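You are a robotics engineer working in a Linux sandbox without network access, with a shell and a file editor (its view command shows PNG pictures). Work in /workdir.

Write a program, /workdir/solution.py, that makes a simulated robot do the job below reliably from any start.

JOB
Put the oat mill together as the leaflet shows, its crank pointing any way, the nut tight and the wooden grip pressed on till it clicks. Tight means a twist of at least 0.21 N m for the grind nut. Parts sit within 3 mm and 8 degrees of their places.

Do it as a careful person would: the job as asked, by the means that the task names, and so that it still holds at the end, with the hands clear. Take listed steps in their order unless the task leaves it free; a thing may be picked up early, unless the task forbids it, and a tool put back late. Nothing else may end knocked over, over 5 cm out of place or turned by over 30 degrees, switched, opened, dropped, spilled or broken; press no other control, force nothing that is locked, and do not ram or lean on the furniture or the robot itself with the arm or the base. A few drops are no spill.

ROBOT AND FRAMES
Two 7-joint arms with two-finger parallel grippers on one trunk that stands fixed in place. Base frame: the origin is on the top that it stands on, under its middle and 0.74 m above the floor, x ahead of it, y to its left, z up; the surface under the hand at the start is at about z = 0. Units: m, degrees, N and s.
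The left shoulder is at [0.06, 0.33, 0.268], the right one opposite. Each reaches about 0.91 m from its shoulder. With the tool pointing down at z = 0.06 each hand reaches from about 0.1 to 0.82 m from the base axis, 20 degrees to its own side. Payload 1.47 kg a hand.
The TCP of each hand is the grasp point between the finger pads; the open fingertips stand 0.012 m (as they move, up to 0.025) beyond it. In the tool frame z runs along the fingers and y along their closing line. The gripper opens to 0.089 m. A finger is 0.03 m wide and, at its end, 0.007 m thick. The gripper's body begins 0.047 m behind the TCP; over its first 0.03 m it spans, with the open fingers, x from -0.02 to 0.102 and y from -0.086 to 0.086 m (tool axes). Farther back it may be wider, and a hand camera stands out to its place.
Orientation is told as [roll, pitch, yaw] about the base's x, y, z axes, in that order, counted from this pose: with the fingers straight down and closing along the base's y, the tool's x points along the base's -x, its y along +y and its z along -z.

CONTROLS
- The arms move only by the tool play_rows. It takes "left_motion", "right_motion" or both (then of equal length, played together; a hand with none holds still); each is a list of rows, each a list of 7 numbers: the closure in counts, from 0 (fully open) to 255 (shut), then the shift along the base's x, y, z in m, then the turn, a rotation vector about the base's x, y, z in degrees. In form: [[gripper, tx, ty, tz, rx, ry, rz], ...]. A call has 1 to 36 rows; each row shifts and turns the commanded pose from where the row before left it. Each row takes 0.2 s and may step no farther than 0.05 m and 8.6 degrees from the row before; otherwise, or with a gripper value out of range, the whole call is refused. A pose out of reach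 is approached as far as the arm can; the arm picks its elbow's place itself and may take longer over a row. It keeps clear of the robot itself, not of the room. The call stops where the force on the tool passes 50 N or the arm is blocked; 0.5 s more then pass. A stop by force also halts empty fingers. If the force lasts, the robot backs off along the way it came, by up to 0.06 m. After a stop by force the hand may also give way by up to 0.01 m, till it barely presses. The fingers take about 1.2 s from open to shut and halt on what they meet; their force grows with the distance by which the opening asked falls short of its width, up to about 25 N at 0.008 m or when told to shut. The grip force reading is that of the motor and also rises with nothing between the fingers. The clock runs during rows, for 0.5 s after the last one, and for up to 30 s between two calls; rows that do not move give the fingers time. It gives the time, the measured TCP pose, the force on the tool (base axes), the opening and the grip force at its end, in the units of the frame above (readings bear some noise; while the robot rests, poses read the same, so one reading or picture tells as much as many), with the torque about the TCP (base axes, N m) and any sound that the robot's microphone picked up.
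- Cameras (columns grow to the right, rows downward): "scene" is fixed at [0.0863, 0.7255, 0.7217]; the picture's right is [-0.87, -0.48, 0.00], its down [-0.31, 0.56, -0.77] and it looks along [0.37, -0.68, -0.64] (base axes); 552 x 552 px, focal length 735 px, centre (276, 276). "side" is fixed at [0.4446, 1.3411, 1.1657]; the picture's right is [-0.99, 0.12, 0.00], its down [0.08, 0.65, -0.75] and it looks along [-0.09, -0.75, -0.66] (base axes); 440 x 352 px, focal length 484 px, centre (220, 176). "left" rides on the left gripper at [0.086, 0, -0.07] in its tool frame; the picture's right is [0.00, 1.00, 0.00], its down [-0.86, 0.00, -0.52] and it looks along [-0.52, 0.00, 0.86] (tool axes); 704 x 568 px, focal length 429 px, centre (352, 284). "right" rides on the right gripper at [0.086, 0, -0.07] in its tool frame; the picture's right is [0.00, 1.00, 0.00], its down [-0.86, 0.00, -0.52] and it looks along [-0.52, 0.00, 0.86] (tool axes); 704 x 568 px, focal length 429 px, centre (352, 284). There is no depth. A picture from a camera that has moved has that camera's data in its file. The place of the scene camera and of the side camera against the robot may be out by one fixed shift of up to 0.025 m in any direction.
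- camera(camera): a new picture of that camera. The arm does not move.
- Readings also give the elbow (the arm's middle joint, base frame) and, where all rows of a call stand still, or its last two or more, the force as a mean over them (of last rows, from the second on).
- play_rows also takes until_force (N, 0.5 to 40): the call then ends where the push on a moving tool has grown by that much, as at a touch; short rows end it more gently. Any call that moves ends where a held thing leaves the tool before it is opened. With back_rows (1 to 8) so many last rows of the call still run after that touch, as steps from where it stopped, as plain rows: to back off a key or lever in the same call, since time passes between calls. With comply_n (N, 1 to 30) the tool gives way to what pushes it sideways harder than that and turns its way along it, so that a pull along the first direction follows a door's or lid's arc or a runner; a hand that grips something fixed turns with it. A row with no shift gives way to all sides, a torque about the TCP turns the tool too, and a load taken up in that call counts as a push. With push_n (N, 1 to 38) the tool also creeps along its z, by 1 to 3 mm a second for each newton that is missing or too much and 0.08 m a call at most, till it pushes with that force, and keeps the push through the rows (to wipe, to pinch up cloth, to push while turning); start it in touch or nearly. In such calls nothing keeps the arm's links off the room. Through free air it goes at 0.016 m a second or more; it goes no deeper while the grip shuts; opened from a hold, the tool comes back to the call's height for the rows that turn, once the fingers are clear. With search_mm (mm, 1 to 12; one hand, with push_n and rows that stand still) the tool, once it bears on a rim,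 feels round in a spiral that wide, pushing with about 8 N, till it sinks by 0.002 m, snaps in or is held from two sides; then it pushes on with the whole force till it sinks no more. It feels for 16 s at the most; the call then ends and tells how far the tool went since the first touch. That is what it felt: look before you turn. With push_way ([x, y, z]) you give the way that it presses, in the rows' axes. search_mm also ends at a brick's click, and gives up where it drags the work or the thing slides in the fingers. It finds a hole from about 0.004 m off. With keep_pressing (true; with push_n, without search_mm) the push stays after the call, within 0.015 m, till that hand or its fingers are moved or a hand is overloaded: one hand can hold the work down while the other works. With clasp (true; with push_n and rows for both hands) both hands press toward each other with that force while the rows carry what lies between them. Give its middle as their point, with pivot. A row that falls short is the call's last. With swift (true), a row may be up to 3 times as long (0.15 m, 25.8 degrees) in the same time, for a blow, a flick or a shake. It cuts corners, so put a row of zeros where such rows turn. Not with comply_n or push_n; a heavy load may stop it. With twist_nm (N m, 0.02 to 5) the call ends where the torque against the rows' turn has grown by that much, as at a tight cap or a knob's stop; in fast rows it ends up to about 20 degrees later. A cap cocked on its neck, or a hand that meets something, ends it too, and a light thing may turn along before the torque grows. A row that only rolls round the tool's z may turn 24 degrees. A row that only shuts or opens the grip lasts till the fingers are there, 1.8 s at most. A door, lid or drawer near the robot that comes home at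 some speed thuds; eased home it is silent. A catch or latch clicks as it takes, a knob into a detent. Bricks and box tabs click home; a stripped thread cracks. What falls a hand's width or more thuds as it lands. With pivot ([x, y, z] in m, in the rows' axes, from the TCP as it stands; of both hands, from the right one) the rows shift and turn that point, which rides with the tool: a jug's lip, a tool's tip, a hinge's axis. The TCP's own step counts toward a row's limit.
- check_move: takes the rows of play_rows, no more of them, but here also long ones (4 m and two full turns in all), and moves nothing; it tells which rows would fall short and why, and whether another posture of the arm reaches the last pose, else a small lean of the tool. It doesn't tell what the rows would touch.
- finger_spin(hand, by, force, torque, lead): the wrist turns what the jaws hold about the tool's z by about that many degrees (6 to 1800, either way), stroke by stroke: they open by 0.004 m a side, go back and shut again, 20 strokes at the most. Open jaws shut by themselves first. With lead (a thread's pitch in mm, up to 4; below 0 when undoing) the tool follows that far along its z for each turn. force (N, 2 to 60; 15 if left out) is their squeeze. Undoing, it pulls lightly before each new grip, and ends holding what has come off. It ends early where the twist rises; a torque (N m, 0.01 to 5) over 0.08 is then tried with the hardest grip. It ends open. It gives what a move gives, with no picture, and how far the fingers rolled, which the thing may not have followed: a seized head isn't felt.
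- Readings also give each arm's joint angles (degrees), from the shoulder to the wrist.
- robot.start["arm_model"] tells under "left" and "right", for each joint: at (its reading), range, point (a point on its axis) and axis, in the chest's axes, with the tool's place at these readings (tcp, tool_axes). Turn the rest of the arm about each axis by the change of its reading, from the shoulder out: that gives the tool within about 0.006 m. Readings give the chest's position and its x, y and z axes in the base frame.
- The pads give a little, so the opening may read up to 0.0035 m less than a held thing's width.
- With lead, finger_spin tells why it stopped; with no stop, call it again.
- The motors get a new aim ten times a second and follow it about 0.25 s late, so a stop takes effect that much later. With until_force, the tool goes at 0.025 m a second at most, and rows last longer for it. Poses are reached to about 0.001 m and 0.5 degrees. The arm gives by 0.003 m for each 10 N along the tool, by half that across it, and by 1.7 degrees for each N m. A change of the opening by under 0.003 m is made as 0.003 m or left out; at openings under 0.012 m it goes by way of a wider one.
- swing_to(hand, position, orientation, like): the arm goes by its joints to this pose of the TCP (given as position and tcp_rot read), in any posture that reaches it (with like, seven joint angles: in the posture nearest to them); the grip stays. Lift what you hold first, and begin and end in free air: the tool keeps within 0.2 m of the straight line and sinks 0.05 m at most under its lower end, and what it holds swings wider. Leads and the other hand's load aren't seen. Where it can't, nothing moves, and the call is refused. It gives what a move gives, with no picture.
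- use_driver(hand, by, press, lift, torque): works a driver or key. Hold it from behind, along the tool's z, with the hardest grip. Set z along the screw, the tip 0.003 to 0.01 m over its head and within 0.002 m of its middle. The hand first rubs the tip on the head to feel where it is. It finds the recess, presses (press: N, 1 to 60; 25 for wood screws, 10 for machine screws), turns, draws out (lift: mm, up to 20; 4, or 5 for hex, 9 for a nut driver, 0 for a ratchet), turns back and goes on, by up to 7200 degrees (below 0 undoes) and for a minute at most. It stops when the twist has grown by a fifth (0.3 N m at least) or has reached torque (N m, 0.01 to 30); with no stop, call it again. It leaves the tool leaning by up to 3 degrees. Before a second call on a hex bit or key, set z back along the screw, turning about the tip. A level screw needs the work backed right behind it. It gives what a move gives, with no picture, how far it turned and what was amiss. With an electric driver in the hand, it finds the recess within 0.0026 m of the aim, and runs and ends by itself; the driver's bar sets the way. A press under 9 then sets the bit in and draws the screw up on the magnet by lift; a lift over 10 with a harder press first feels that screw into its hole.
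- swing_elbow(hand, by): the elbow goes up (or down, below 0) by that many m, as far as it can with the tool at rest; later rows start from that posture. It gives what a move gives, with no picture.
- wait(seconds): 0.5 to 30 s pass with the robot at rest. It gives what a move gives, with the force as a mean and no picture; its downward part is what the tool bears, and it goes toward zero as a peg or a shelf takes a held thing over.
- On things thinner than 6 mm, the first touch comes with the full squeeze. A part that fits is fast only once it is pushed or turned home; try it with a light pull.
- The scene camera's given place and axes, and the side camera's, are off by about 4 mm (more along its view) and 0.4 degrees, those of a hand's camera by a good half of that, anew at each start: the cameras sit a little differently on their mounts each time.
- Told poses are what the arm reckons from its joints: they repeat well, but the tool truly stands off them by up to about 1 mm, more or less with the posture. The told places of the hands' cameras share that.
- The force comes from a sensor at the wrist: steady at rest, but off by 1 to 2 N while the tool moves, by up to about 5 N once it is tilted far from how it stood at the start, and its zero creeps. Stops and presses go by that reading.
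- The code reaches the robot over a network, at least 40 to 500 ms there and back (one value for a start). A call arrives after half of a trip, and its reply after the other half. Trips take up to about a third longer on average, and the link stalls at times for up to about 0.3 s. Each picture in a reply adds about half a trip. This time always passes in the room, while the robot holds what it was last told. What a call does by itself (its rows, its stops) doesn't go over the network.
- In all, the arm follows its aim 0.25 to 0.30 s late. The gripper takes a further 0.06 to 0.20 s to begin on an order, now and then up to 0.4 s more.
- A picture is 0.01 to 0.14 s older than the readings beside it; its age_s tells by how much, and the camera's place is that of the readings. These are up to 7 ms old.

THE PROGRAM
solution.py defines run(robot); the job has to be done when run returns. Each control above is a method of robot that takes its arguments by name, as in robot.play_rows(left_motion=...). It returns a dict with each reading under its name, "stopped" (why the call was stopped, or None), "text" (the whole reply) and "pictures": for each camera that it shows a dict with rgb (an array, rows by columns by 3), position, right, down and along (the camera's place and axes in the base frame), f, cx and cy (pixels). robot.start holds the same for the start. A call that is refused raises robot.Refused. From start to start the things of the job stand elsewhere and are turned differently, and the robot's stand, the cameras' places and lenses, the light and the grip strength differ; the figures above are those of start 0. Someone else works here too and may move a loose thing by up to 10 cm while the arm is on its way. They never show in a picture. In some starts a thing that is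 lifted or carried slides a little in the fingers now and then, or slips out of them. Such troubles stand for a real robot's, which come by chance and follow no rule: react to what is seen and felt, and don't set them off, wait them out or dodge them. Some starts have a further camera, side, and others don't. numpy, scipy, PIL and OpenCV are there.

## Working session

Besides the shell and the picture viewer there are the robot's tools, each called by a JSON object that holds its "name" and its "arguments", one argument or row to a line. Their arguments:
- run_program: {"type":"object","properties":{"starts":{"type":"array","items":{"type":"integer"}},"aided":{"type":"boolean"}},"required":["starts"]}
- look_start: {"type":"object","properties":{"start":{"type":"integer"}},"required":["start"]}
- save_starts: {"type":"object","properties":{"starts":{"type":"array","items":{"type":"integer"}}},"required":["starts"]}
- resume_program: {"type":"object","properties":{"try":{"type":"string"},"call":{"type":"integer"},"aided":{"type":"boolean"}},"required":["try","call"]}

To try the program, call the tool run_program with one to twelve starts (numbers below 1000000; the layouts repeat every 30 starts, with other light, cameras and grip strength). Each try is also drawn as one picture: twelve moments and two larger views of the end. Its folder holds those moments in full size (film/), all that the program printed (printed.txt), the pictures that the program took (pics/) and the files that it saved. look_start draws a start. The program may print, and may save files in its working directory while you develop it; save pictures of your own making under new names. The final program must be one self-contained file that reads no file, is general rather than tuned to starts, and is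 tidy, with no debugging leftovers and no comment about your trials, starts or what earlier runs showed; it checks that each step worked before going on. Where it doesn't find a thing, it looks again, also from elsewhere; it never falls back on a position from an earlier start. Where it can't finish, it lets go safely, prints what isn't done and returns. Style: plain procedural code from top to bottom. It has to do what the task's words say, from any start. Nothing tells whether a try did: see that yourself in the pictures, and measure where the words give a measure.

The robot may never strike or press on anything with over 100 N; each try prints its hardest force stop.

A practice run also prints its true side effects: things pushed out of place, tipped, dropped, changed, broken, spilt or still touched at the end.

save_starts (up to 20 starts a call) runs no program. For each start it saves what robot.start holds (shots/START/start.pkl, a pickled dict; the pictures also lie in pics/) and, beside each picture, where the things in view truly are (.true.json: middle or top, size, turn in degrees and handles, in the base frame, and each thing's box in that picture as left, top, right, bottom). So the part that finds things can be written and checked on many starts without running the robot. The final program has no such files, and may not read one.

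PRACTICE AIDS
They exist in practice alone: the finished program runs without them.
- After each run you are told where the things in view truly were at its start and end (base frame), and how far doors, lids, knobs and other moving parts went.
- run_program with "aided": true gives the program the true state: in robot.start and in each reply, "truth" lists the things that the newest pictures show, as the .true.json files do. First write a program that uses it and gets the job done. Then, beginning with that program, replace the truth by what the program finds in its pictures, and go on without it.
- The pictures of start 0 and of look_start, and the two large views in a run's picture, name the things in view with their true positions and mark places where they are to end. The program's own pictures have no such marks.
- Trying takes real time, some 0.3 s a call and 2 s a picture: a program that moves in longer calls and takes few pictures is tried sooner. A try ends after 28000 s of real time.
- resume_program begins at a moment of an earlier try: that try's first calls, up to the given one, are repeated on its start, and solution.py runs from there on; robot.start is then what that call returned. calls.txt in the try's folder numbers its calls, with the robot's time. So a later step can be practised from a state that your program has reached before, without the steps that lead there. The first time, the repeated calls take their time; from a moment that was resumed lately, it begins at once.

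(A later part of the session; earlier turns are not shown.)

```bash
cd /workdir && cat src/p2_shapes.py src/p3_vision.py
```

```text
# ---------------------------------------------------------------- what the things look like
# A shape is a table of edge samples (point, tangent, the normals of the two faces that meet there,
# whether the edge is sharp, its weight) and a table of samples of round walls, whose outline depends on the view.

def ring(radius, z, below, above, sharp=True, weight=1.0, x=0.0, count=None):
    """A circular edge; below and above are its faces' normals as (outward, upward)."""
    count = count or int(np.clip(radius * 1300, 10, 44))
    a = (np.arange(count) + 0.5) * 2 * np.pi / count
    out = np.stack([np.cos(a), np.sin(a), 0 * a], 1)
    normals = [unit(n[0] * out + n[1] * EZ) for n in (below, above)]
    return np.hstack([radius * out + (x, 0, z), np.cross(EZ, out), *normals, np.tile([sharp, weight], (count, 1))])


def line(a, b, normal, other=None, count=4, weight=1.0):
    """A straight sharp edge."""
    a, b = np.array(a, float), np.array(b, float)
    points = a + ((np.arange(count) + 0.5) / count)[:, None] * (b - a)
    rest = [*unit(b - a), *normal, *(normal if other is None else other), True, weight]
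    return np.hstack([points, np.tile(rest, (count, 1))])


def square(half_x, half_y, z, normal, count=3, walls=False):
    corners = [(half_x, half_y, z), (-half_x, half_y, z), (-half_x, -half_y, z), (half_x, -half_y, z)]
    return np.vstack([line(corners[k], corners[(k + 1) % 4], normal, wall if walls else None, count)
                      for k, wall in enumerate((EY, -EX, -EY, EX))])


def lathe(profile, soft=(), x=0.0, spacing=0.005, weight=1.0):
    """Edges and walls of a turned body; the profile lists (radius, z) upward and soft names its rounded corners."""
    profile = np.array(profile, float)
    steps = np.diff(profile, axis=0)
    normals = [(0, -1), *unit(np.stack([steps[:, 1], -steps[:, 0]], 1)), (0, 1)]
    edges = [ring(r, z, normals[k], normals[k + 1], k not in soft, weight, x) for k, (r, z) in enumerate(profile)]
    walls = []
    for start, step, normal in zip(profile, steps, normals[1:]):
        count = int(round(np.linalg.norm(step) / spacing))
        walls += [(x, *(start + step * (k + 0.5) / count), *normal, weight) for k in range(count)]
    return np.vstack(edges), np.reshape(walls, (-1, 6))


def shape(*pieces):
    """Joins tables of edges and of walls, given alone or in pairs, into a pair."""
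    tables = [table for piece in pieces for table in (piece if isinstance(piece, tuple) else [piece])]
    return tuple(np.vstack([np.zeros((0, width))] + [t for t in tables if t.shape[1] == width]) for width in (14, 6))


def face_ring(radius, z, facing=1, **options):
    """A circle drawn on a face that looks up (1) or down (-1)."""
    return ring(radius, z, (0, facing), (0, facing), **options)


def prism(half_x, half_y, low, high, count):
    uprights = [line((x * half_x, y * half_y, low), (x * half_x, y * half_y, high), x * EX, y * EY, count)
                for x in (-1, 1) for y in (-1, 1)]
    return np.vstack([square(half_x, half_y, high, EZ, walls=True), square(half_x, half_y, low, -EZ, walls=True), *uprights])


def both_faces(make, size, height, **options):
    """A hole's edges on the top and on the bottom face."""
    return np.vstack([make(size, height, 1, **options), make(size, 0, -1, **options)])


def square_hole(half, z, facing):
    return square(half, half, z, facing * EZ, count=4)


def drum(radius, low, high, inner=-1.0, x=0.0):
    return tube((x, 0, (low + high) / 2), np.eye(3), radius, high - low, inner)


def placed(solids, pose, gap=0.0):
    return [dict(solid, centre=pose[0] + pose[1] @ solid["centre"], R=pose[1] @ solid["R"], gap=solid["gap"] + gap)
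            for solid in solids]


def outline(form, eyes):
    """Edge points, their tangents and their weights (0 if hidden) as seen from each eye, in the shape's frame."""
    edges, walls = form
    front = [eyes @ n.T - (n * edges[:, :3]).sum(1) > 0.004 for n in (edges[:, 6:9], edges[:, 9:12])]
    seen = np.where(edges[:, 12] > 0, front[0] | front[1], front[0] ^ front[1]) * edges[:, 13]
    points = [np.broadcast_to(edges[:, :3], (len(eyes), len(edges), 3))]
    tangents = [np.broadcast_to(edges[:, 3:6], points[0].shape)]
    weights = [seen]
    x, r, z, out, up, weight = walls.T
    dx, dy, dz = eyes[:, :1] - x, eyes[:, 1:2] + 0 * x, eyes[:, 2:] - z
    cosine = (out * r - up * dz) / (out * np.hypot(dx, dy) + 1e-9)
    for s in (-1, 1):
        a = np.arctan2(dy, dx) + s * np.arccos(np.clip(cosine, -1, 1))
        c, n = np.cos(a), np.sin(a)
        points.append(np.stack([x + r * c, r * n, z + 0 * c], -1))
        tangents.append(np.stack([-up * c, -up * n, out + 0 * c], -1))
        weights.append((np.abs(cosine) < 0.9) * weight * np.clip(2.5 * np.hypot(dx, dy) / np.sqrt(dx**2 + dy**2 + dz**2), 0, 1))
    return np.concatenate(points, 1), np.concatenate(tangents, 1), np.concatenate(weights, 1)


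SHAFT_TIP = 0.170
GRIP_LYING_TILT = 82
CRANK_PIN = np.array([0.066, 0, 0.025])
BOARD_SIZE = np.array([0.24, 0.23, 0.01])
BOARD = shape(square(0.12, 0.115, 0.01, EZ, 16))
HOLDERS = [block((0.075, y, 0.015), np.eye(3), (0.041, 0.009, 0.01)) for y in (0.08, 0.021)] + [
    tube((0.075, -0.07, 0.018), np.eye(3), 0.004, 0.016)]
LEAFLET_SLOPE = unit([0.193, 0, 0.265])
LEAFLET = shape(line((0, -0.21, 0.002), (0, 0.21, 0.002), EZ, count=24),
                *[line((0, y, 0), LEAFLET_SLOPE * 0.16 + y * EY, EZ, count=16) for y in (-0.21, 0.21)])
SHAFT = shape(lathe([(0.004, 0.145), (0.004, 0.1675), (0.003, SHAFT_TIP)], soft=(0, 1), spacing=0.003))
FOOT = lathe([(0.074, 0), (0.074, 0.011), (0.070, 0.015)], soft=(1, 2))
PAN_RIM = ring(0.0615, 0.044, (1, 0), (0, 1))
OPEN_FINGERS = shape(*[line((x0, s * (FULL_OPENING / 2 + y0), z0), (x1, s * (FULL_OPENING / 2 + y1), z1), EX, count=count)
                       for (x0, y0, z0), (x1, y1, z1), count in (
                           ((-0.0135, 0, 0.007), (-0.0135, 0, -0.021), 8), ((-0.011, 0, 0.0094), (0.011, 0, 0.0094), 8),
                           ((0.015, 0.0081, 0.008), (0.015, 0.0081, -0.004), 6),
                           ((0.015, 0.0035, 0.0104), (0.015, 0.006, 0.0104), 3)) for s in (-1, 1)])
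SLEEVE_TOP = shape(square(0.007, 0.007, 0.067, EZ, count=8), prism(0.0069, 0.0069, 0.045, 0.067, 5)[24:])
PIN = shape(lathe([(0.004, 0.007), (0.004, 0.024), (0.003, 0.025)], soft=(0, 1), x=0.066, spacing=0.003))

# Each part stands on the origin of its frame, as it is to sit in the mill. "seat" is its height there, "sides" how
# many turns of it look alike (0: round), "held" the radius and the heights at which the fingers may take it.
PARTS = {
    "stand": {
        "title": "mill stand", "radius": 0.074, "height": 0.016, "sides": 0,
        "form": shape(FOOT, lathe([(0.016, 0.018), (0.016, 0.054), (0.0145, 0.056)], soft=(0, 1), spacing=0.008),
                      lathe([(0.004, 0.06), (0.004, 0.165)], soft=(0, 1), spacing=0.012)[1]),
        "solids": [drum(0.074, 0, 0.018), drum(0.016, 0, 0.056), drum(0.004, 0, SHAFT_TIP)]},
    "pan": {
        "title": "flour pan", "radius": 0.062, "height": 0.026, "sides": 0, "seat": 0.018, "held": (0.02, 0.002, 0.024),
        "form": shape(lathe([(0.059, 0), (0.0625, 0.004), (0.0625, 0.026)], soft=(1,), spacing=0.008),
                      face_ring(0.0616, 0.026), ring(0.058, 0.002, (-1, 0.1), (-1, 0.1)),
                      face_ring(0.02, 0.024), both_faces(face_ring, 0.0167, 0.024)),
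        "solids": [drum(0.062, 0, 0.026, 0.06), drum(0.062, 0, 0.002), drum(0.02, 0, 0.024)]},
    "bed": {
        "title": "grey bed stone", "radius": 0.028, "height": 0.018, "sides": 0, "seat": 0.056, "held": (0.028, 0, 0.018),
        "form": shape(lathe([(0.028, 0), (0.028, 0.018)]), both_faces(face_ring, 0.0045, 0.0175, count=12)),
        "solids": [drum(0.028, 0, 0.018)]},
    "sleeve": {
        "title": "square drive sleeve", "radius": 0.01, "height": 0.067, "sides": 4, "seat": 0.074,
        "held": (0.007, 0.04, 0.067),
        "form": shape(prism(0.0069, 0.0069, 0, 0.067, 8), both_faces(face_ring, 0.0045, 0.067, count=12)),
        "solids": [block((0, 0, 0.0335), np.eye(3), (0.014, 0.014, 0.067))]},
    "runner": {
        "title": "beige runner stone", "radius": 0.028, "height": 0.022, "sides": 4, "seat": 0.074,
        "held": (0.028, 0, 0.022),
        "form": shape(lathe([(0.028, 0), (0.028, 0.022)]), both_faces(square_hole, 0.0074, 0.022)),
        "solids": [drum(0.028, 0, 0.022)]},
    "hopper": {
        "title": "copper hopper", "radius": 0.029, "height": 0.032, "sides": 4, "seat": 0.096,
        "held": (0.029, 0.018, 0.032),
        "form": shape(lathe([(0.021, 0), (0.029, 0.018), (0.029, 0.032)], soft=(1,)), face_ring(0.028, 0.032),
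                      both_faces(face_ring, 0.014, 0.032), both_faces(square_hole, 0.0074, 0.032)),
        "solids": [drum(0.022, 0, 0.01), drum(0.026, 0.007, 0.016), drum(0.029, 0.014, 0.032)]},
    "crank": {
        "title": "black crank", "radius": 0.016, "height": 0.016, "sides": 1, "seat": 0.128, "held": (0.016, 0, 0.016),
        "form": shape(lathe([(0.016, 0), (0.016, 0.016)]), both_faces(square_hole, 0.0073, 0.016), PIN,
                      lathe([(0.008, 0), (0.008, 0.007)], x=0.066, weight=0.6),
                      *[line((0.017, s * 0.0068, z), (0.06, s * 0.0068, z), s * EY, f * EZ, 7)
                        for s in (-1, 1) for z, f in ((0.0005, -1), (0.0065, 1))]),
        "solids": [drum(0.016, 0, 0.016), block((0.04, 0, 0.0035), np.eye(3), (0.056, 0.014, 0.007)),
                   drum(0.008, 0, 0.007, x=0.066), drum(0.004, 0, 0.025, x=0.066)]},
    "collar": {
        "title": "white collar", "radius": 0.012, "height": 0.009, "sides": 0, "seat": 0.144, "held": (0.012, 0, 0.009),
        "form": shape(lathe([(0.012, 0), (0.012, 0.009)], spacing=0.003), both_faces(face_ring, 0.0044, 0.0085, count=12)),
        "solids": [drum(0.012, 0, 0.009)]},
    "nut": {
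        "title": "grind nut", "radius": 0.015, "height": 0.015, "sides": 0, "seat": 0.153, "held": (0.015, 0.004, 0.015),
        "form": shape(lathe([(0.0143, 0.004), (0.0143, 0.015)], spacing=0.003), face_ring(0.008, 0, -1, count=20),
                      both_faces(face_ring, 0.004, 0.015, count=12)),
        "solids": [drum(0.008, 0, 0.005), drum(0.015, 0.004, 0.015)]},
    "grip": {
        "title": "wooden grip", "radius": 0.013, "height": 0.032, "sides": 0, "seat": 0.135, "held": (0.013, 0.012, 0.028),
        "form": shape(lathe([(0.01, 0), (0.013, 0.0128), (0.013, 0.028), (0.0119, 0.0308), (0.009, 0.032)],
                            soft=(1, 2, 3, 4), spacing=0.003),
                      face_ring(0.0042, 0.001, -1, count=14), face_ring(0.0052, 0, -1, count=14)),
        "solids": [drum(0.01, 0, 0.013), drum(0.013, 0.012, 0.029), drum(0.0105, 0.02, 0.032)]},
}
REVERSIBLE = ("sleeve", "collar")
ORDER = ("pan", "bed", "sleeve", "runner", "hopper", "crank", "collar", "nut", "grip")


# Colours against the table's grey, as (lightness, redness, yellowness), and how far they spread.
COLOURS = {
    "stand": ((-33, 88, 6), (50, 25, 20)), "pan": ((0, 0, -2), (70, 16, 14)), "bed": ((0, 2, -3), (40, 9, 9)),
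    "sleeve": ((-50, 50, 85), (70, 35, 45)), "runner": ((15, 3, 15), (40, 10, 9)),
    "hopper": ((-95, 90, 42), (80, 35, 25)), "crank": ((-65, 10, 3), (40, 14, 13)),
    "collar": ((25, -5, -5), (40, 11, 10)), "nut": ((-35, 25, 80), (70, 25, 40)),
    "grip": ((-10, 25, 32), (55, 13, 13)), "board": ((0, 21, 28), (45, 11, 10)),
    "cloth": ((-35, -60, 1), (80, 22, 25)), "leaflet": ((30, -2, 2), (30, 10, 10))}
GLEAMING = ("pan", "sleeve", "runner", "collar", "nut", "leaflet")


# ---------------------------------------------------------------- fitting shapes to pictures

def new_picture(told, hand, tool, opening):
    """A hand camera's picture with what the fitting needs."""
    rgb = cv2.GaussianBlur(told["rgb"].astype(np.float32), (0, 0), 0.7)
    log_rgb = np.log(rgb + 25)
    light = log_rgb.mean(2)
    features = np.dstack([light, 1.6 * (log_rgb[..., 0] - log_rgb[..., 1]), 1.2 * (log_rgb[..., 1] - log_rgb[..., 2])])
    U, _, Vt = np.linalg.svd(np.stack([told["right"], told["down"], told["along"]], 1))
    picture = {"hand": hand, "features": features * 100, "tool": tool, "opening": opening, "cache": {},
               "glare": rgb[..., :2].min(2) > 238, "hidden by": [],
               "told": (np.array(told["position"], float), U @ Vt), "f": told["f"],
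               "centre": np.array([told["cx"], told["cy"]]) - 0.5}
    picture["fingers"], picture["claimed"] = np.zeros((2, *light.shape), np.uint8)
    tip = fingertip(opening)
    for s in (-1, 1):
        for half_x, (y0, y1), (z0, z1) in ((0.018, (-0.0025, 0.012), (tip + 0.003, tip - 0.045)),
                                           (0.018, (-0.004, 0.03), (tip - 0.04, -0.06))):
            corners = [(x, s * (opening / 2 + y), z) for x in (-half_x, half_x) for y in (y0, y1) for z in (z0, z1)]
            local = (np.array(corners) @ tool[1].T + tool[0] - picture["told"][0]) @ picture["told"][1]
            pixels = local[:, :2] / np.maximum(local[:, 2:], 0.01) * picture["f"] + picture["centre"]
            cv2.fillConvexPoly(picture["fingers"], cv2.convexHull(pixels.astype(np.int32)), 1)
    return picture


def take_picture(robot, world, hand):
    reply = robot.camera(camera=hand); told = reply["pictures"][hand]; world["truth"] = {t["name"]: t for t in reply.get("truth") or []}  #DBG
    #REL told = robot.camera(camera=hand)["pictures"][hand]
    picture = new_picture(told, hand, tool_pose(world, hand), opening_of(world, hand))
    world["shots"] = world.get("shots", 0) + 1; picture["id"] = world["shots"]; picture["raw"] = told["rgb"]  #DBG
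    pickle.dump(dict(told, rgb=cv2.imencode(".png", told["rgb"])[1], hand=hand, tool=picture["tool"], opening=picture["opening"], world={k: v for k, v in world.items() if k not in ("evidence", "reading", "heard", "survey")}), open("s%03d.pkl" % world["shots"], "wb"))  #DBG
    log("  picture", world["shots"], hand, "t", world["reading"]["t"], "cpu", round(time.process_time()), time.strftime("%H:%M:%S"))  #DBG
    return picture


def truly(world, name, pose):  #DBG
    t = world.get("truth", {}).get(PARTS[name]["title"])  #DBG
    if not t or pose is None: return ""  #DBG
    c = pose[0] + pose[1] @ ([0.029, 0, 0.0125] if name == "crank" else [0, 0, 0.085] if name == "stand" else [0, 0, PARTS[name]["height"] / 2])  #DBG
    return "ERR %s tilt %d/%s" % (((c - t["centre"]) * 1000).round(1), angle_between(pose[1][:, 2], EZ), t.get("tilt"))  #DBG


def show(world, pictures, form, pose, title):  #DBG
    for pic in pictures:  #DBG
        s = project_shape(world, pic, form, pose[0][None], pose[1][None]); px = s["pixels"][0][s["all"][0] > 0]  #DBG
        lo, hi = px.min(0), px.max(0); c = (lo + hi) / 2; half = min(max(hi - lo) / 2 * 1.25 + 12, 400); k = 150 / half  #DBG
        M = np.array([[k, 0, -k * (c[0] - half)], [0, k, -k * (c[1] - half)]])  #DBG
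        im = cv2.warpAffine(pic["raw"][:, :, ::-1], M, (300, 300), flags=cv2.INTER_CUBIC)  #DBG
        for p, w, n in zip(s["pixels"][0], s["weights"][0], s["normals"][0]):  #DBG
            q = M @ [*p, 1]; t = np.array([n[1], -n[0]]) * 2.5  #DBG
            if w > 0.05: cv2.line(im, tuple(((q - t) * 16).astype(int).tolist()), tuple(((q + t) * 16).astype(int).tolist()), (255, 0, 0), 1, cv2.LINE_AA, 4)  #DBG
        cv2.imwrite("o%03d_%s.jpg" % (pic["id"], title), im)  #DBG


def camera_of(world, picture):
    return compose(picture["told"], world["mount"][picture["hand"]])


def pixels_of(world, picture, points):
    """Where points show in a picture, and whether they do."""
    position, R = camera_of(world, picture)
    local = (points - position) @ R
    pixels = local[..., :2] / np.maximum(local[..., 2:], 0.01) * picture["f"] + picture["centre"]
    rows, columns = picture["fingers"].shape
    u, v = np.clip(pixels[..., 0], 0, columns - 1), np.clip(pixels[..., 1], 0, rows - 1)
    shown = (local[..., 2] > 0.03) & (u > 2) & (u < columns - 3) & (v > 2) & (v < rows - 3)
    index = (v + 0.5).astype(int) * columns + (u + 0.5).astype(int)
    between_pads = np.abs((points - picture["tool"][0]) @ picture["tool"][1][:, 1]) < picture["opening"] / 2 + 0.002
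    shown &= (picture["fingers"].ravel()[index] == 0) | between_pads
    return pixels, shown, index, local


def project_shape(world, picture, form, positions, rotations):
    """A shape's edges in a picture, for many poses at once."""
    position, R = camera_of(world, picture)
    points, tangents, weights = outline(form, np.einsum("hi,hij->hj", position - positions, rotations))
    points = points @ rotations.transpose(0, 2, 1) + positions[:, None]
    pixels, shown, index, local = pixels_of(world, picture, points)
    tangents = tangents @ (rotations.transpose(0, 2, 1) @ R)
    along = tangents[..., :2] - local[..., :2] * (tangents[..., 2:] / np.maximum(local[..., 2:], 0.01))
    length = np.linalg.norm(along, axis=-1)
    if len(positions) == 1 and picture["hidden by"]:
        rays = points[0, :, None] + unit(position - points[0])[:, None] * np.geomspace(0.002, 0.12, 20)[:, None]
        shown &= clearance(rays, 0, picture["hidden by"]) > -0.0008
    return {"points": points, "local": local, "pixels": pixels, "index": index, "all": weights * np.minimum(length, 1),
            "normals": along[..., ::-1] * (1, -1) / np.maximum(length, 1e-6)[..., None],
            "weights": weights * shown * np.minimum(length, 1)}


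def edge_maps(picture, spread):
    """How clearly an edge of each of eight directions passes within so many pixels."""
    if spread not in picture["cache"]:
        if spread:
            kernel = cv2.getStructuringElement(cv2.MORPH_ELLIPSE, (2 * spread + 1, 2 * spread + 1))
            maps = [cv2.blur(cv2.dilate(m, kernel), (spread | 1, spread | 1)) for m in edge_maps(picture, 0)]
        else:
            gx, gy = (cv2.Sobel(picture["features"], cv2.CV_32F, k, 1 - k, scale=1 / 8) for k in (1, 0))
            xx, xy, yy = (cv2.GaussianBlur((a * b).sum(2), (0, 0), 0.8) for a, b in ((gx, gx), (gx, gy), (gy, gy)))
            total = np.sqrt(xx + yy)
            crest = np.maximum(total - 0.8 * cv2.GaussianBlur(total, (0, 0), 3), 0) / (total + 1e-6)
            maps = []
            for a in np.arange(8) * np.pi / 8:
                aligned = np.maximum((xx - yy) * math.cos(2 * a) + 2 * xy * math.sin(2 * a), 0) / (xx + yy + 1e-6)
                strength = total * np.minimum(crest * 2.5, 1)
                maps.append((255 * aligned ** 2 * strength ** 2 / (strength ** 2 + 1.5 ** 2)).astype(np.uint8))
        picture["cache"][spread] = np.array(maps)
    return picture["cache"][spread]


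def edge_support(world, pictures, form, positions, rotations, tolerance):
    """For many poses: the share of the shape's edges that the pictures bear out, and in how many views' worth."""
    found, total, views = (np.zeros(len(positions)) for _ in range(3))
    for picture in pictures:
        _, shown, _, local = pixels_of(world, picture, positions)
        inside = np.flatnonzero(shown) if len(positions) > 50 else np.arange(len(positions))
        if not len(inside):
            continue
        spread = int(np.clip(round(tolerance * picture["f"] / max(np.median(local[inside, 2]), 0.05)), 1, 8))
        maps = edge_maps(picture, spread).reshape(8, -1)
        for part in np.array_split(inside, 1 + len(inside) // 1500):
            seen = project_shape(world, picture, form, positions[part], rotations[part])
            direction = np.rint(np.arctan2(seen["normals"][..., 1], seen["normals"][..., 0]) * (8 / np.pi)).astype(int)
            unclaimed = 1 - picture["claimed"].ravel()[seen["index"]]
            found[part] += (maps[direction % 8, seen["index"]] * unclaimed * seen["weights"]).sum(1) / 255
            total[part] += seen["weights"].sum(1)
            views[part] += seen["weights"].sum(1) / (seen["all"].sum(1) + 1e-6)
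    return found / (total + 1e-6), views


def edge_offsets(picture, pixels, normals, reach):
    """How far along its normal the nearest clear edge lies from each pixel, and how clear that edge is."""
    steps = np.arange(-reach - 1.5, reach + 1.75, 0.5)
    profile = 0
    for aside in (-1.2, 0, 1.2):
        at = (pixels + aside * normals[:, ::-1] * (1, -1))[:, None] + steps[:, None] * normals[:, None]
        profile = profile + cv2.remap(picture["features"], at.astype(np.float32), None, cv2.INTER_LINEAR,
                                      borderMode=cv2.BORDER_REPLICATE) / 3
    slope = np.linalg.norm(profile[:, 2:] - profile[:, :-2], axis=2)
    before, middle, after, steps = slope[:, :-2], slope[:, 1:-1], slope[:, 2:], steps[2:-2]
    peak = (middle >= before) & (middle > after)
    merit = peak * middle / (middle + 5) * np.exp(-0.5 * (steps / (0.7 * reach)) ** 2)
    rows, best = np.arange(len(pixels)), merit.argmax(1)
    a, b, c = before[rows, best], middle[rows, best], after[rows, best]
    return steps[best] + 0.25 * (a - c) / np.minimum(a - 2 * b + c, -1e-6) * peak[rows, best], \
        peak[rows, best] * b ** 2 / (b ** 2 + 2.0 ** 2)


def stiffness(shift, tilt, R=np.eye(3)):
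    """How firmly a pose is believed: spreads in m and degrees along and about the axes of R."""
    frame = np.kron(np.eye(2), R)
    return frame @ np.diag(1 / np.concatenate([np.ones(3) * shift, np.radians(np.ones(3) * tilt)]) ** 2) @ frame.T


def fit(world, bodies, reaches, calibrate=False):
    """Moves bodies (form, pose, firm, pictures) onto the edges in their pictures, with the camera mounts if asked."""
    priors = [body["pose"] for body in bodies]
    size = 6 * len(bodies) + 12
    for reach in reaches:
        H, g = np.zeros((size, size)), np.zeros(size)
        for k, body in enumerate(bodies):
            own = np.arange(6 * k, 6 * k + 6)
            H[np.ix_(own, own)] += body["firm"]
            g[own] -= body["firm"] @ difference(body["pose"], priors[k])
            for picture in body["pictures"]:
                seen = project_shape(world, picture, body["form"], body["pose"][0][None], body["pose"][1][None])
                use = seen["weights"][0] > 0.05
                if use.sum() < 6:
                    continue
                points, local, pixels, normals, weights = (seen[key][0, use] for key in
                                                           ("points", "local", "pixels", "normals", "weights"))
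                span = float(np.clip(reach * picture["f"] / local[:, 2].mean(), 1.5, 22))
                offsets, clear = edge_offsets(picture, pixels, normals, span)
                weights = weights * clear / (1 + (offsets / (0.4 * span)) ** 2) / max(1.0, 0.15 * span)
                in_camera = np.column_stack([normals, -(normals * local[:, :2]).sum(1) / local[:, 2]])
                in_camera *= picture["f"] / local[:, 2:]
                in_world = in_camera @ camera_of(world, picture)[1].T
                J = np.hstack([in_world, np.cross(points - body["pose"][0], in_world),
                               -in_camera, -np.cross(local, in_camera)])
                both = np.concatenate([own, size - 12 + 6 * HANDS.index(picture["hand"]) + np.arange(6)])
                H[np.ix_(both, both)] += J.T @ (J * weights[:, None])
                g[both] += J.T @ (weights * offsets)
        if calibrate:
            for k, hand in enumerate(HANDS):
                own = size - 12 + 6 * k + np.arange(6)
                H[np.ix_(own, own)] += stiffness(0.002, 0.2)
                g[own] -= stiffness(0.002, 0.2) @ difference(world["mount"][hand], (np.zeros(3), np.eye(3)))
        used = size if calibrate else size - 12
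        step = np.linalg.solve(H[:used, :used], g[:used]).reshape(-1, 6)
        for body, change in zip(bodies, step):
            body["pose"] = nudged(body["pose"], change)
        for hand, change in zip(HANDS, step[len(bodies):]):
            world["mount"][hand] = nudged(world["mount"][hand], change)
```

```bash
cd /workdir && cat src/p4_find.py
```

```text
# ---------------------------------------------------------------- finding things

FAINT = 0.38


def table_grey(pictures):
    """The commonest colour in these pictures."""
    samples = np.vstack([picture["features"][picture["fingers"] == 0][::23] for picture in pictures])
    grey = np.median(samples, 0)
    for spread in (25, 15, 10):
        grey = np.median(samples[np.hypot(*(samples - grey)[:, 1:].T) < spread], 0)
    return grey


def colour_support(world, pictures, name, points):
    """For each set of points, how well the pictures show the thing's colour there."""
    mean, spread = COLOURS[name]
    found, total = np.zeros(len(points)), np.zeros(len(points))
    for picture in pictures:
        _, shown, index, _ = pixels_of(world, picture, points)
        off = (picture["features"].reshape(-1, 3)[index] - world["grey"][picture["hand"]] - mean) / spread
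        like = 1 / (1 + ((off ** 2).sum(-1) / 3) ** 2)
        like = np.maximum(like, 0.6 * (name in GLEAMING) * picture["glare"].ravel()[index])
        found += (like * shown).sum(1)
        total += shown.sum(1)
    return found / np.maximum(total, 1)


def enclosed(world, pictures, points, radius):
    """How clearly edges of all directions lie within this radius of each point."""
    found, total = np.zeros(len(points)), np.zeros(len(points))
    for picture in pictures:
        _, shown, index, local = pixels_of(world, picture, points)
        if shown.any():
            size = 2 * int(radius * picture["f"] / np.median(local[shown, 2])) + 5
            maps = edge_maps(picture, 0) * (1 - picture["claimed"])
            sums = [cv2.blur(m.astype(np.float32), (size, size)).ravel()[index] for m in maps]
            found += shown * np.minimum(np.sort(sums, 0)[1] * size / 255, 1)
            total += shown
    return found / np.maximum(total, 1)


def grid(centre, half_x, half_y, step):
    x, y = np.meshgrid(np.arange(-half_x, half_x + 1e-6, step), np.arange(-half_y, half_y + 1e-6, step))
    return np.stack([x.ravel() + centre[0], y.ravel() + centre[1], np.zeros(x.size)], 1)


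def outside_board(points, board):
    """Distance of points from a board's edge as seen from above, below zero on it."""
    return (np.abs((points - board[0]) @ board[1][:, :2]) - BOARD_SIZE[:2] / 2).max(-1)


def ground_height(world, points):
    height = np.zeros(points.shape[:-1])
    for board in world["boards"]:
        height[outside_board(points, board) < -0.004] = BOARD_SIZE[2]
    if "stand" in world["poses"]:
        from_shaft = np.linalg.norm((points - world["poses"]["stand"][0])[..., :2], axis=-1)
        height[from_shaft < PARTS["stand"]["radius"] - 0.004] = 0.018 + 0.002 * ("pan" in world["mill"])
    return height


def middle_of(name, pose):
    return pose[0] + pose[1][:, 2] * PARTS[name]["height"] / 2


def rims_of(solid):
    """Points round a solid's top and bottom rim."""
    a = np.arange(12) * np.pi / 6
    rim = np.stack([np.cos(a), np.sin(a)], 1) * solid["half"][0] if solid["round"] else \
        np.array([(1, 1), (1, -1), (-1, 1), (-1, -1)]) * solid["half"][:2]
    return solid["centre"] + np.array([(x, y, s * solid["half"][2]) for x, y in rim for s in (-1, 1)]) @ solid["R"].T


def hull_of(name):
    return np.vstack([rims_of(solid) for solid in PARTS[name]["solids"]])


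def claim(world, pictures, solids):
    """Marks where these solids show, so that their edges are not taken for those of something else."""
    for picture in pictures:
        picture["claimed"][:] = 0
        for solid in solids:
            pixels, _, _, local = pixels_of(world, picture, rims_of(solid))
            if local[:, 2].min() > 0.02:
                hull = cv2.convexHull(np.rint(pixels).astype(np.int32))
                cv2.fillConvexPoly(picture["claimed"], hull, 1)
                cv2.polylines(picture["claimed"], [hull], True, 1, 4)


def at_rest(world, name, spots, rotations):
    """The positions of a part that lies with its middle over these spots."""
    positions = (spots - rotations[:, :, 2] * PARTS[name]["height"] / 2) * (1, 1, 0)
    if name != "stand":
        hull = hull_of(name) @ rotations.transpose(0, 2, 1) + positions[:, None]
        positions[:, 2] = (ground_height(world, hull) - hull[..., 2]).max(1)
    return positions


def flesh_of(name):
    """Points in a part's material, where a picture shows its colour."""
    part, a = PARTS[name], np.arange(8) * np.pi / 4
    r = {"sleeve": 0.002, "grip": 0.005}.get(name, part["radius"] * 0.68)
    z = part["height"] * (np.linspace(0.1, 0.8, 8) if name in ("sleeve", "grip") else np.full(8, 0.85))
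    return np.stack([r * np.cos(a), r * np.sin(a), z], 1)


def ways_to_lie(world, name, any_way):
    """The rotations that are tried for a part: upright, against a board's edge, or tumbled."""
    slants = [(0, 0)]
    if name == "grip" or any_way and name != "stand":
        slants += [(180, 0)] + [(GRIP_LYING_TILT if name == "grip" else 90, a) for a in range(0, 360, 15)]
        slants += [(t, a) for t in (60, 120) for a in range(0, 360, 30)]
    if any_way and name != "stand":
        slants += [(t, a) for t in (15, 35, 145, 165) for a in range(0, 360, 45)]
    elif name not in ("stand", "sleeve", "crank", "grip"):
        slants += [(t, a) for t in ((9,) if name == "pan" else (14, 28, 45)) for a in range(0, 360, 90)]
    spins = {"crank": range(0, 360, 15 if any_way else 6), "sleeve": (0, 30, 60)}.get(name, (0,))
    return np.array([turn(EZ, a) @ turn(EY, tilt) @ turn(EZ, spin) for tilt, a in slants for spin in spins])


def merit(world, name, pictures, positions, rotations, tolerance):
    edges, views = edge_support(world, pictures, PARTS[name]["form"], positions, rotations, tolerance)
    colour = colour_support(world, pictures, name, flesh_of(name) @ rotations.transpose(0, 2, 1) + positions[:, None])
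    return edges * np.minimum(colour * 1.6, 1) * np.interp(views, (0, 0.5, min(len(pictures), 2)), (0, 0.8, 1))


def merit_of(world, name, pictures, pose):
    return merit(world, name, pictures, pose[0][None], pose[1][None], 0.0006)[0]


def best_spin(world, name, pictures, pose):
    """Turns a square-holed part about its own axis till the square fits."""
    rotations = np.array([pose[1] @ turn(EZ, a) for a in range(-45, 45, 4)])
    support = edge_support(world, pictures, PARTS[name]["form"], np.tile(pose[0], (len(rotations), 1)), rotations, 0.0006)
    return pose[0], rotations[np.argmax(support[0])]


def settled(world, name, pose):
    """The pose let down, or raised, onto the ground; the crank may lie on its holders."""
    position = at_rest(world, name, middle_of(name, pose)[None], pose[1][None])[0]
    position[2] += 0.01 * round((pose[0][2] - position[2]) / 0.01) * (name == "crank")
    return position, pose[1]


def fit_loose(world, name, pictures, pose, firm, reaches, resting):
    """Fits a part in stages, between which one that rests on the ground is put back onto it."""
    body = {"form": PARTS[name]["form"], "pose": pose, "firm": firm, "pictures": pictures}
    for stage, reach in enumerate((*reaches, 0.0015, 0.001)):
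        if resting:
            body["pose"] = settled(world, name, body["pose"])
        if stage == len(reaches) and PARTS[name]["sides"] == 4 and not (resting and abs(pose[1][2, 2]) < 1e-6):
            body["pose"] = best_spin(world, name, pictures, body["pose"])
        fit(world, [body], [reach] * 2)
    return merit_of(world, name, pictures, body["pose"]), body["pose"]


def polish(world, name, pictures, pose, reach=0.003):
    """Fits a loose part; it is taken to lie flat, or else to rest on the ground, if that fits about as well."""
    score, pose = fit_loose(world, name, pictures, pose, stiffness((0.003, 0.003, 0.001), 4), (reach, 0.0018), False)
    results, axis = [(score, pose)], pose[1][:, 2]
    up, within, bonus = axis * np.sign(axis[2]), 7, 0.05
    if name == "sleeve" and abs(axis[2]) < 0.5:
        face = pose[1][:, np.argmax(np.abs(pose[1][2]))]
        up, within, bonus = face * np.sign(face[2]), 46, 0.12
    elif name == "grip" and abs(axis[2]) < 0.8:
        up, within, bonus = turn(np.cross(axis, EZ), GRIP_LYING_TILT) @ axis, 46, 0.14
    if angle_between(up, EZ) < within:
        R = upright_to(up).T @ pose[1]
        score, flat = fit_loose(world, name, pictures, (middle_of(name, pose) - R[:, 2] * PARTS[name]["height"] / 2, R),
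                                stiffness((0.003, 0.003, 0.0001), (0.02, 0.02, 4)), (0.0018,), True)
        results.append((score + bonus, flat))
    elif abs(settled(world, name, pose)[0][2] - pose[0][2]) < 0.006:
        score, pose = fit_loose(world, name, pictures, pose, stiffness((0.003, 0.003, 0.0003), 3), (0.0025,), True)
        results.append((score + 0.08, pose))
    return max(results, key=lambda result: result[0])


def promise_of(world, name, pictures, middles, on_its_side):
    """A quick measure of how likely it is that the part's middle is at each of these points."""
    part = PARTS[name]
    size = max(part["radius"], part["height"] / 2 * on_its_side)
    flesh = (flesh_of(name) - EZ * part["height"] / 2) * (0.3 if on_its_side else 1)
    promise = colour_support(world, pictures, name, middles[:, None] + flesh)
    promise *= enclosed(world, pictures, middles, size * 1.3 + 0.004)
    if part["radius"] > 0.02 and not on_its_side:
        some = promise > 0.1
        upright = np.tile(np.eye(3), (some.sum(), 1, 1))
        rim = shape(ring(part["radius"], part["height"] / 2, (0, 1), (0, 1), count=24))
        promise[some] += edge_support(world, pictures, rim, middles[some], upright, 0.003)[0] * 3 * promise[some]
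    return promise


def search(world, name, pictures, spots, any_way=False):
    """The merit and pose of the best match for a part over these spots."""
    part = PARTS[name]
    others = part_solids(world, name) + world["holders"] * (name not in ("crank", "sleeve"))
    claim(world, pictures, others * (not any_way))
    taken = world["room"] + others + world["false leads"].get(name, [])
    ground = spots + EZ * ground_height(world, spots)[:, None]
    free = clearance((ground + EZ * min(part["height"] / 2, part["radius"]))[:, None], 0, taken) > 0.002
    spots, ground = spots[free], ground[free]
    promise = promise_of(world, name, pictures, ground + EZ * part["height"] / 2, False)
    if any_way:
        promise = np.maximum(promise, promise_of(world, name, pictures, ground + EZ * part["radius"] * 0.9, True))
    ways = ways_to_lie(world, name, any_way)
    affordable = int(np.clip(60000 // len(ways) // (1 + 5 * (name == "crank")), 80, 24 / part["radius"]))
    spots = spots[np.argsort(-promise)[:min(np.sum(promise > 0.03), affordable)]]
    if not len(spots):
        return 0.0, None
    rotations = np.tile(ways, (len(spots), 1, 1))
    positions = at_rest(world, name, np.repeat(spots, len(ways), 0), rotations)
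    if name == "crank" and not any_way:
        positions, rotations = np.vstack([positions, positions + 0.01 * EZ]), np.vstack([rotations, rotations])
    rough = merit(world, name, pictures, positions, rotations, 0.002)
    results = []
    while len(results) < 7 and rough.max() > 0.15:
        k = np.argmax(rough)
        results.append(polish(world, name, pictures, (positions[k], rotations[k])))
        alike = (rotations[:, :, 2] @ rotations[k, :, 2] > 0.9) | (len(results) > 2)
        rough[alike & (np.linalg.norm(positions - positions[k], axis=1) < 0.011)] = 0
    claim(world, pictures, [])
    world["dbg"] = [(round(m, 2), middle_of(name, p).round(3)) for m, p in results]  #DBG
    return max(results, key=lambda result: result[0], default=(0.0, None))


def on_shaft(world, name):
    position = world["poses"][name][0]
    return name != "stand" and np.linalg.norm((position - seat_of(world, name)[0])[:2]) < 0.012 and position[2] > 0.012


def seat_of(world, name, yaw=0.0):
    """A part's pose in the mill."""
    below = world["poses"]["stand"][0] if name != "grip" else compose(world["poses"]["crank"], (CRANK_PIN, np.eye(3)))[0]
    return below * (1, 1, 0) + EZ * PARTS[name]["seat"], turn(EZ, yaw)


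def search_shaft(world, name, pictures):
    """The merit and pose of the best match for a part that sits on the mill, at its seat or caught above it."""
    seat = seat_of(world, name)[0]
    heights = np.arange(0, SHAFT_TIP + 0.001 - seat[2], 0.001)
    yaws = np.arange(0, 360 / PARTS[name]["sides"], 4) if PARTS[name]["sides"] else [0]
    positions = np.repeat(seat + heights[:, None] * EZ, len(yaws), 0)
    rotations = np.tile([turn(EZ, yaw) for yaw in yaws], (len(heights), 1, 1))
    rough, results = merit(world, name, pictures, positions, rotations, 0.001), []
    for k, spread, bonus in ((np.argmax(rough[:len(yaws)]), 0.0002, 0.1), (np.argmax(rough), 0.002, 0.0)):
        body = {"form": PARTS[name]["form"], "pose": (positions[k], rotations[k]), "pictures": pictures,
                "firm": stiffness((0.0006, 0.0006, spread), (0.05, 0.05, 3))}
        fit(world, [body], [0.002, 0.0015, 0.001])
        results.append((merit_of(world, name, pictures, body["pose"]), body["pose"], bonus))
    log("    on shaft", [(round(float(r[0]), 2), round(float(r[1][0][2]) * 1000, 1)) for r in results])  #DBG
    return max(results, key=lambda result: result[0] + result[2])[:2]


def find_flat(world, name, form, inner, pictures, spots, yaws):
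    """Finds a board or the leaflet, which stand on the table; inner are points of its colour."""
    colour = colour_support(world, pictures, name, spots[:, None] + inner)
    best = np.argsort(-colour)[:1200]
    rotations = np.tile([turn(EZ, yaw) for yaw in yaws], (len(best), 1, 1))
    positions = np.repeat(spots[best], len(yaws), 0)
    support, views = edge_support(world, pictures, form, positions, rotations, 0.005)
    support *= np.repeat(colour[best], len(yaws)) * np.clip(views, 0, 1)
    k = np.argmax(support)
    log("flat", name, support[k], positions[k])  #DBG
    body = {"form": form, "pose": (positions[k], rotations[k]), "pictures": pictures,
            "firm": stiffness((0.01, 0.01, 0.0001), (0.02, 0.02, 3))}
    fit(world, [body], [0.008, 0.008, 0.005])
    return body if support[k] > 0.15 else None


def find_cloth(world, pictures, spots):
    """Low drums that cover the cloth."""
    teal = colour_support(world, pictures, "cloth", (spots + 0.015 * EZ)[:, None]) > 0.55
    high = colour_support(world, pictures, "cloth", (spots + 0.05 * EZ)[:, None]) > 0.55
    return [tube(spot, np.eye(3), 0.012, 0.1 if tall else 0.04) for spot, tall in zip(spots[teal], high[teal])]


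def fixed_solids():
    """The table and the robot's own stand."""
    return [block((0.3, 0, -0.5), np.eye(3), (3, 3, 1)), tube((0, 0, 0.05), np.eye(3), 0.08, 0.13),
            tube((-0.085, 0, 0.45), upright_to(np.array([-0.24, 0, 1.0])), 0.03, 0.75),
            block((-0.15, 0, 0.85), np.eye(3), (0.2, 0.2, 0.2))] + \
        [tube((0.06, y, 0), np.eye(3), 0.063, 0.31, gap=0.021) for y in (-0.33, 0.33)]


def part_solids(world, *but):
    return [solid for name, pose in world["poses"].items() if name not in but
            for solid in placed(PARTS[name]["solids"], pose)]


def solids_of(world, *but):
    """Everything that is to be kept clear of, except the parts named."""
    return world["room"] + world["holders"] + part_solids(world, *but)


def read_room(world, pictures):
    """Finds the boards, the leaflet and the cloth, and how the cameras sit on the hands."""
    every = pictures["left"] + pictures["right"]
    world["grey"] = {hand: table_grey(pictures[hand]) for hand in HANDS}
    boards = [find_flat(world, "board", BOARD, grid((0, 0), 0.1, 0.1, 0.05) + 0.01 * EZ, pictures[hand],
                        grid((0.35, -0.28 * SIDE[hand]), 0.16, 0.24, 0.007), range(-18, 19, 3)) for hand in HANDS]
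    if None in boards:
        return False
    fit(world, boards, [0.006, 0.006, 0.004, 0.003, 0.002, 0.002], calibrate=True)
    world["boards"], world["evidence"] = [board["pose"] for board in boards], boards
    middle = np.mean([position for position, _ in world["boards"]], 0)
    paper = np.array([y * EY + up * LEAFLET_SLOPE for y in np.linspace(-0.2, 0.2, 21) for up in (0.006, 0.03)])
    leaflet = find_flat(world, "leaflet", LEAFLET, paper, every, grid(middle + 0.16 * EX, 0.05, 0.15, 0.005), (-3, 0, 3))
    if leaflet is None:
        return False
    sheet = block(LEAFLET_SLOPE * 0.164 + np.cross(EY, LEAFLET_SLOPE) * 0.05, upright_to(LEAFLET_SLOPE), (0.1, 0.43, 0.34))
    wall_x, wall_y = leaflet["pose"][0][0] + 0.19, world["boards"][1][0][1] - 0.33
    world["room"] = fixed_solids() + placed([sheet], leaflet["pose"], 0.002) + [
        block((wall_x + 0.5, 0, 0.5), np.eye(3), (1, 3, 2)), block((0.3, wall_y - 0.5, 0.5), np.eye(3), (3, 1, 2)),
        block((wall_x + 0.25, 0, 1.2), np.eye(3), (1, 3, 1))]
    world["room"] += [block(position + 0.005 * EZ, R, BOARD_SIZE) for position, R in world["boards"]]
    world["holders"] = placed(HOLDERS, world["boards"][1])
    world["cloth"] = find_cloth(world, every, grid(middle, 0.3, 0.6, 0.018))
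    world["leaflet"] = leaflet["pose"]  #DBG
    return True
```

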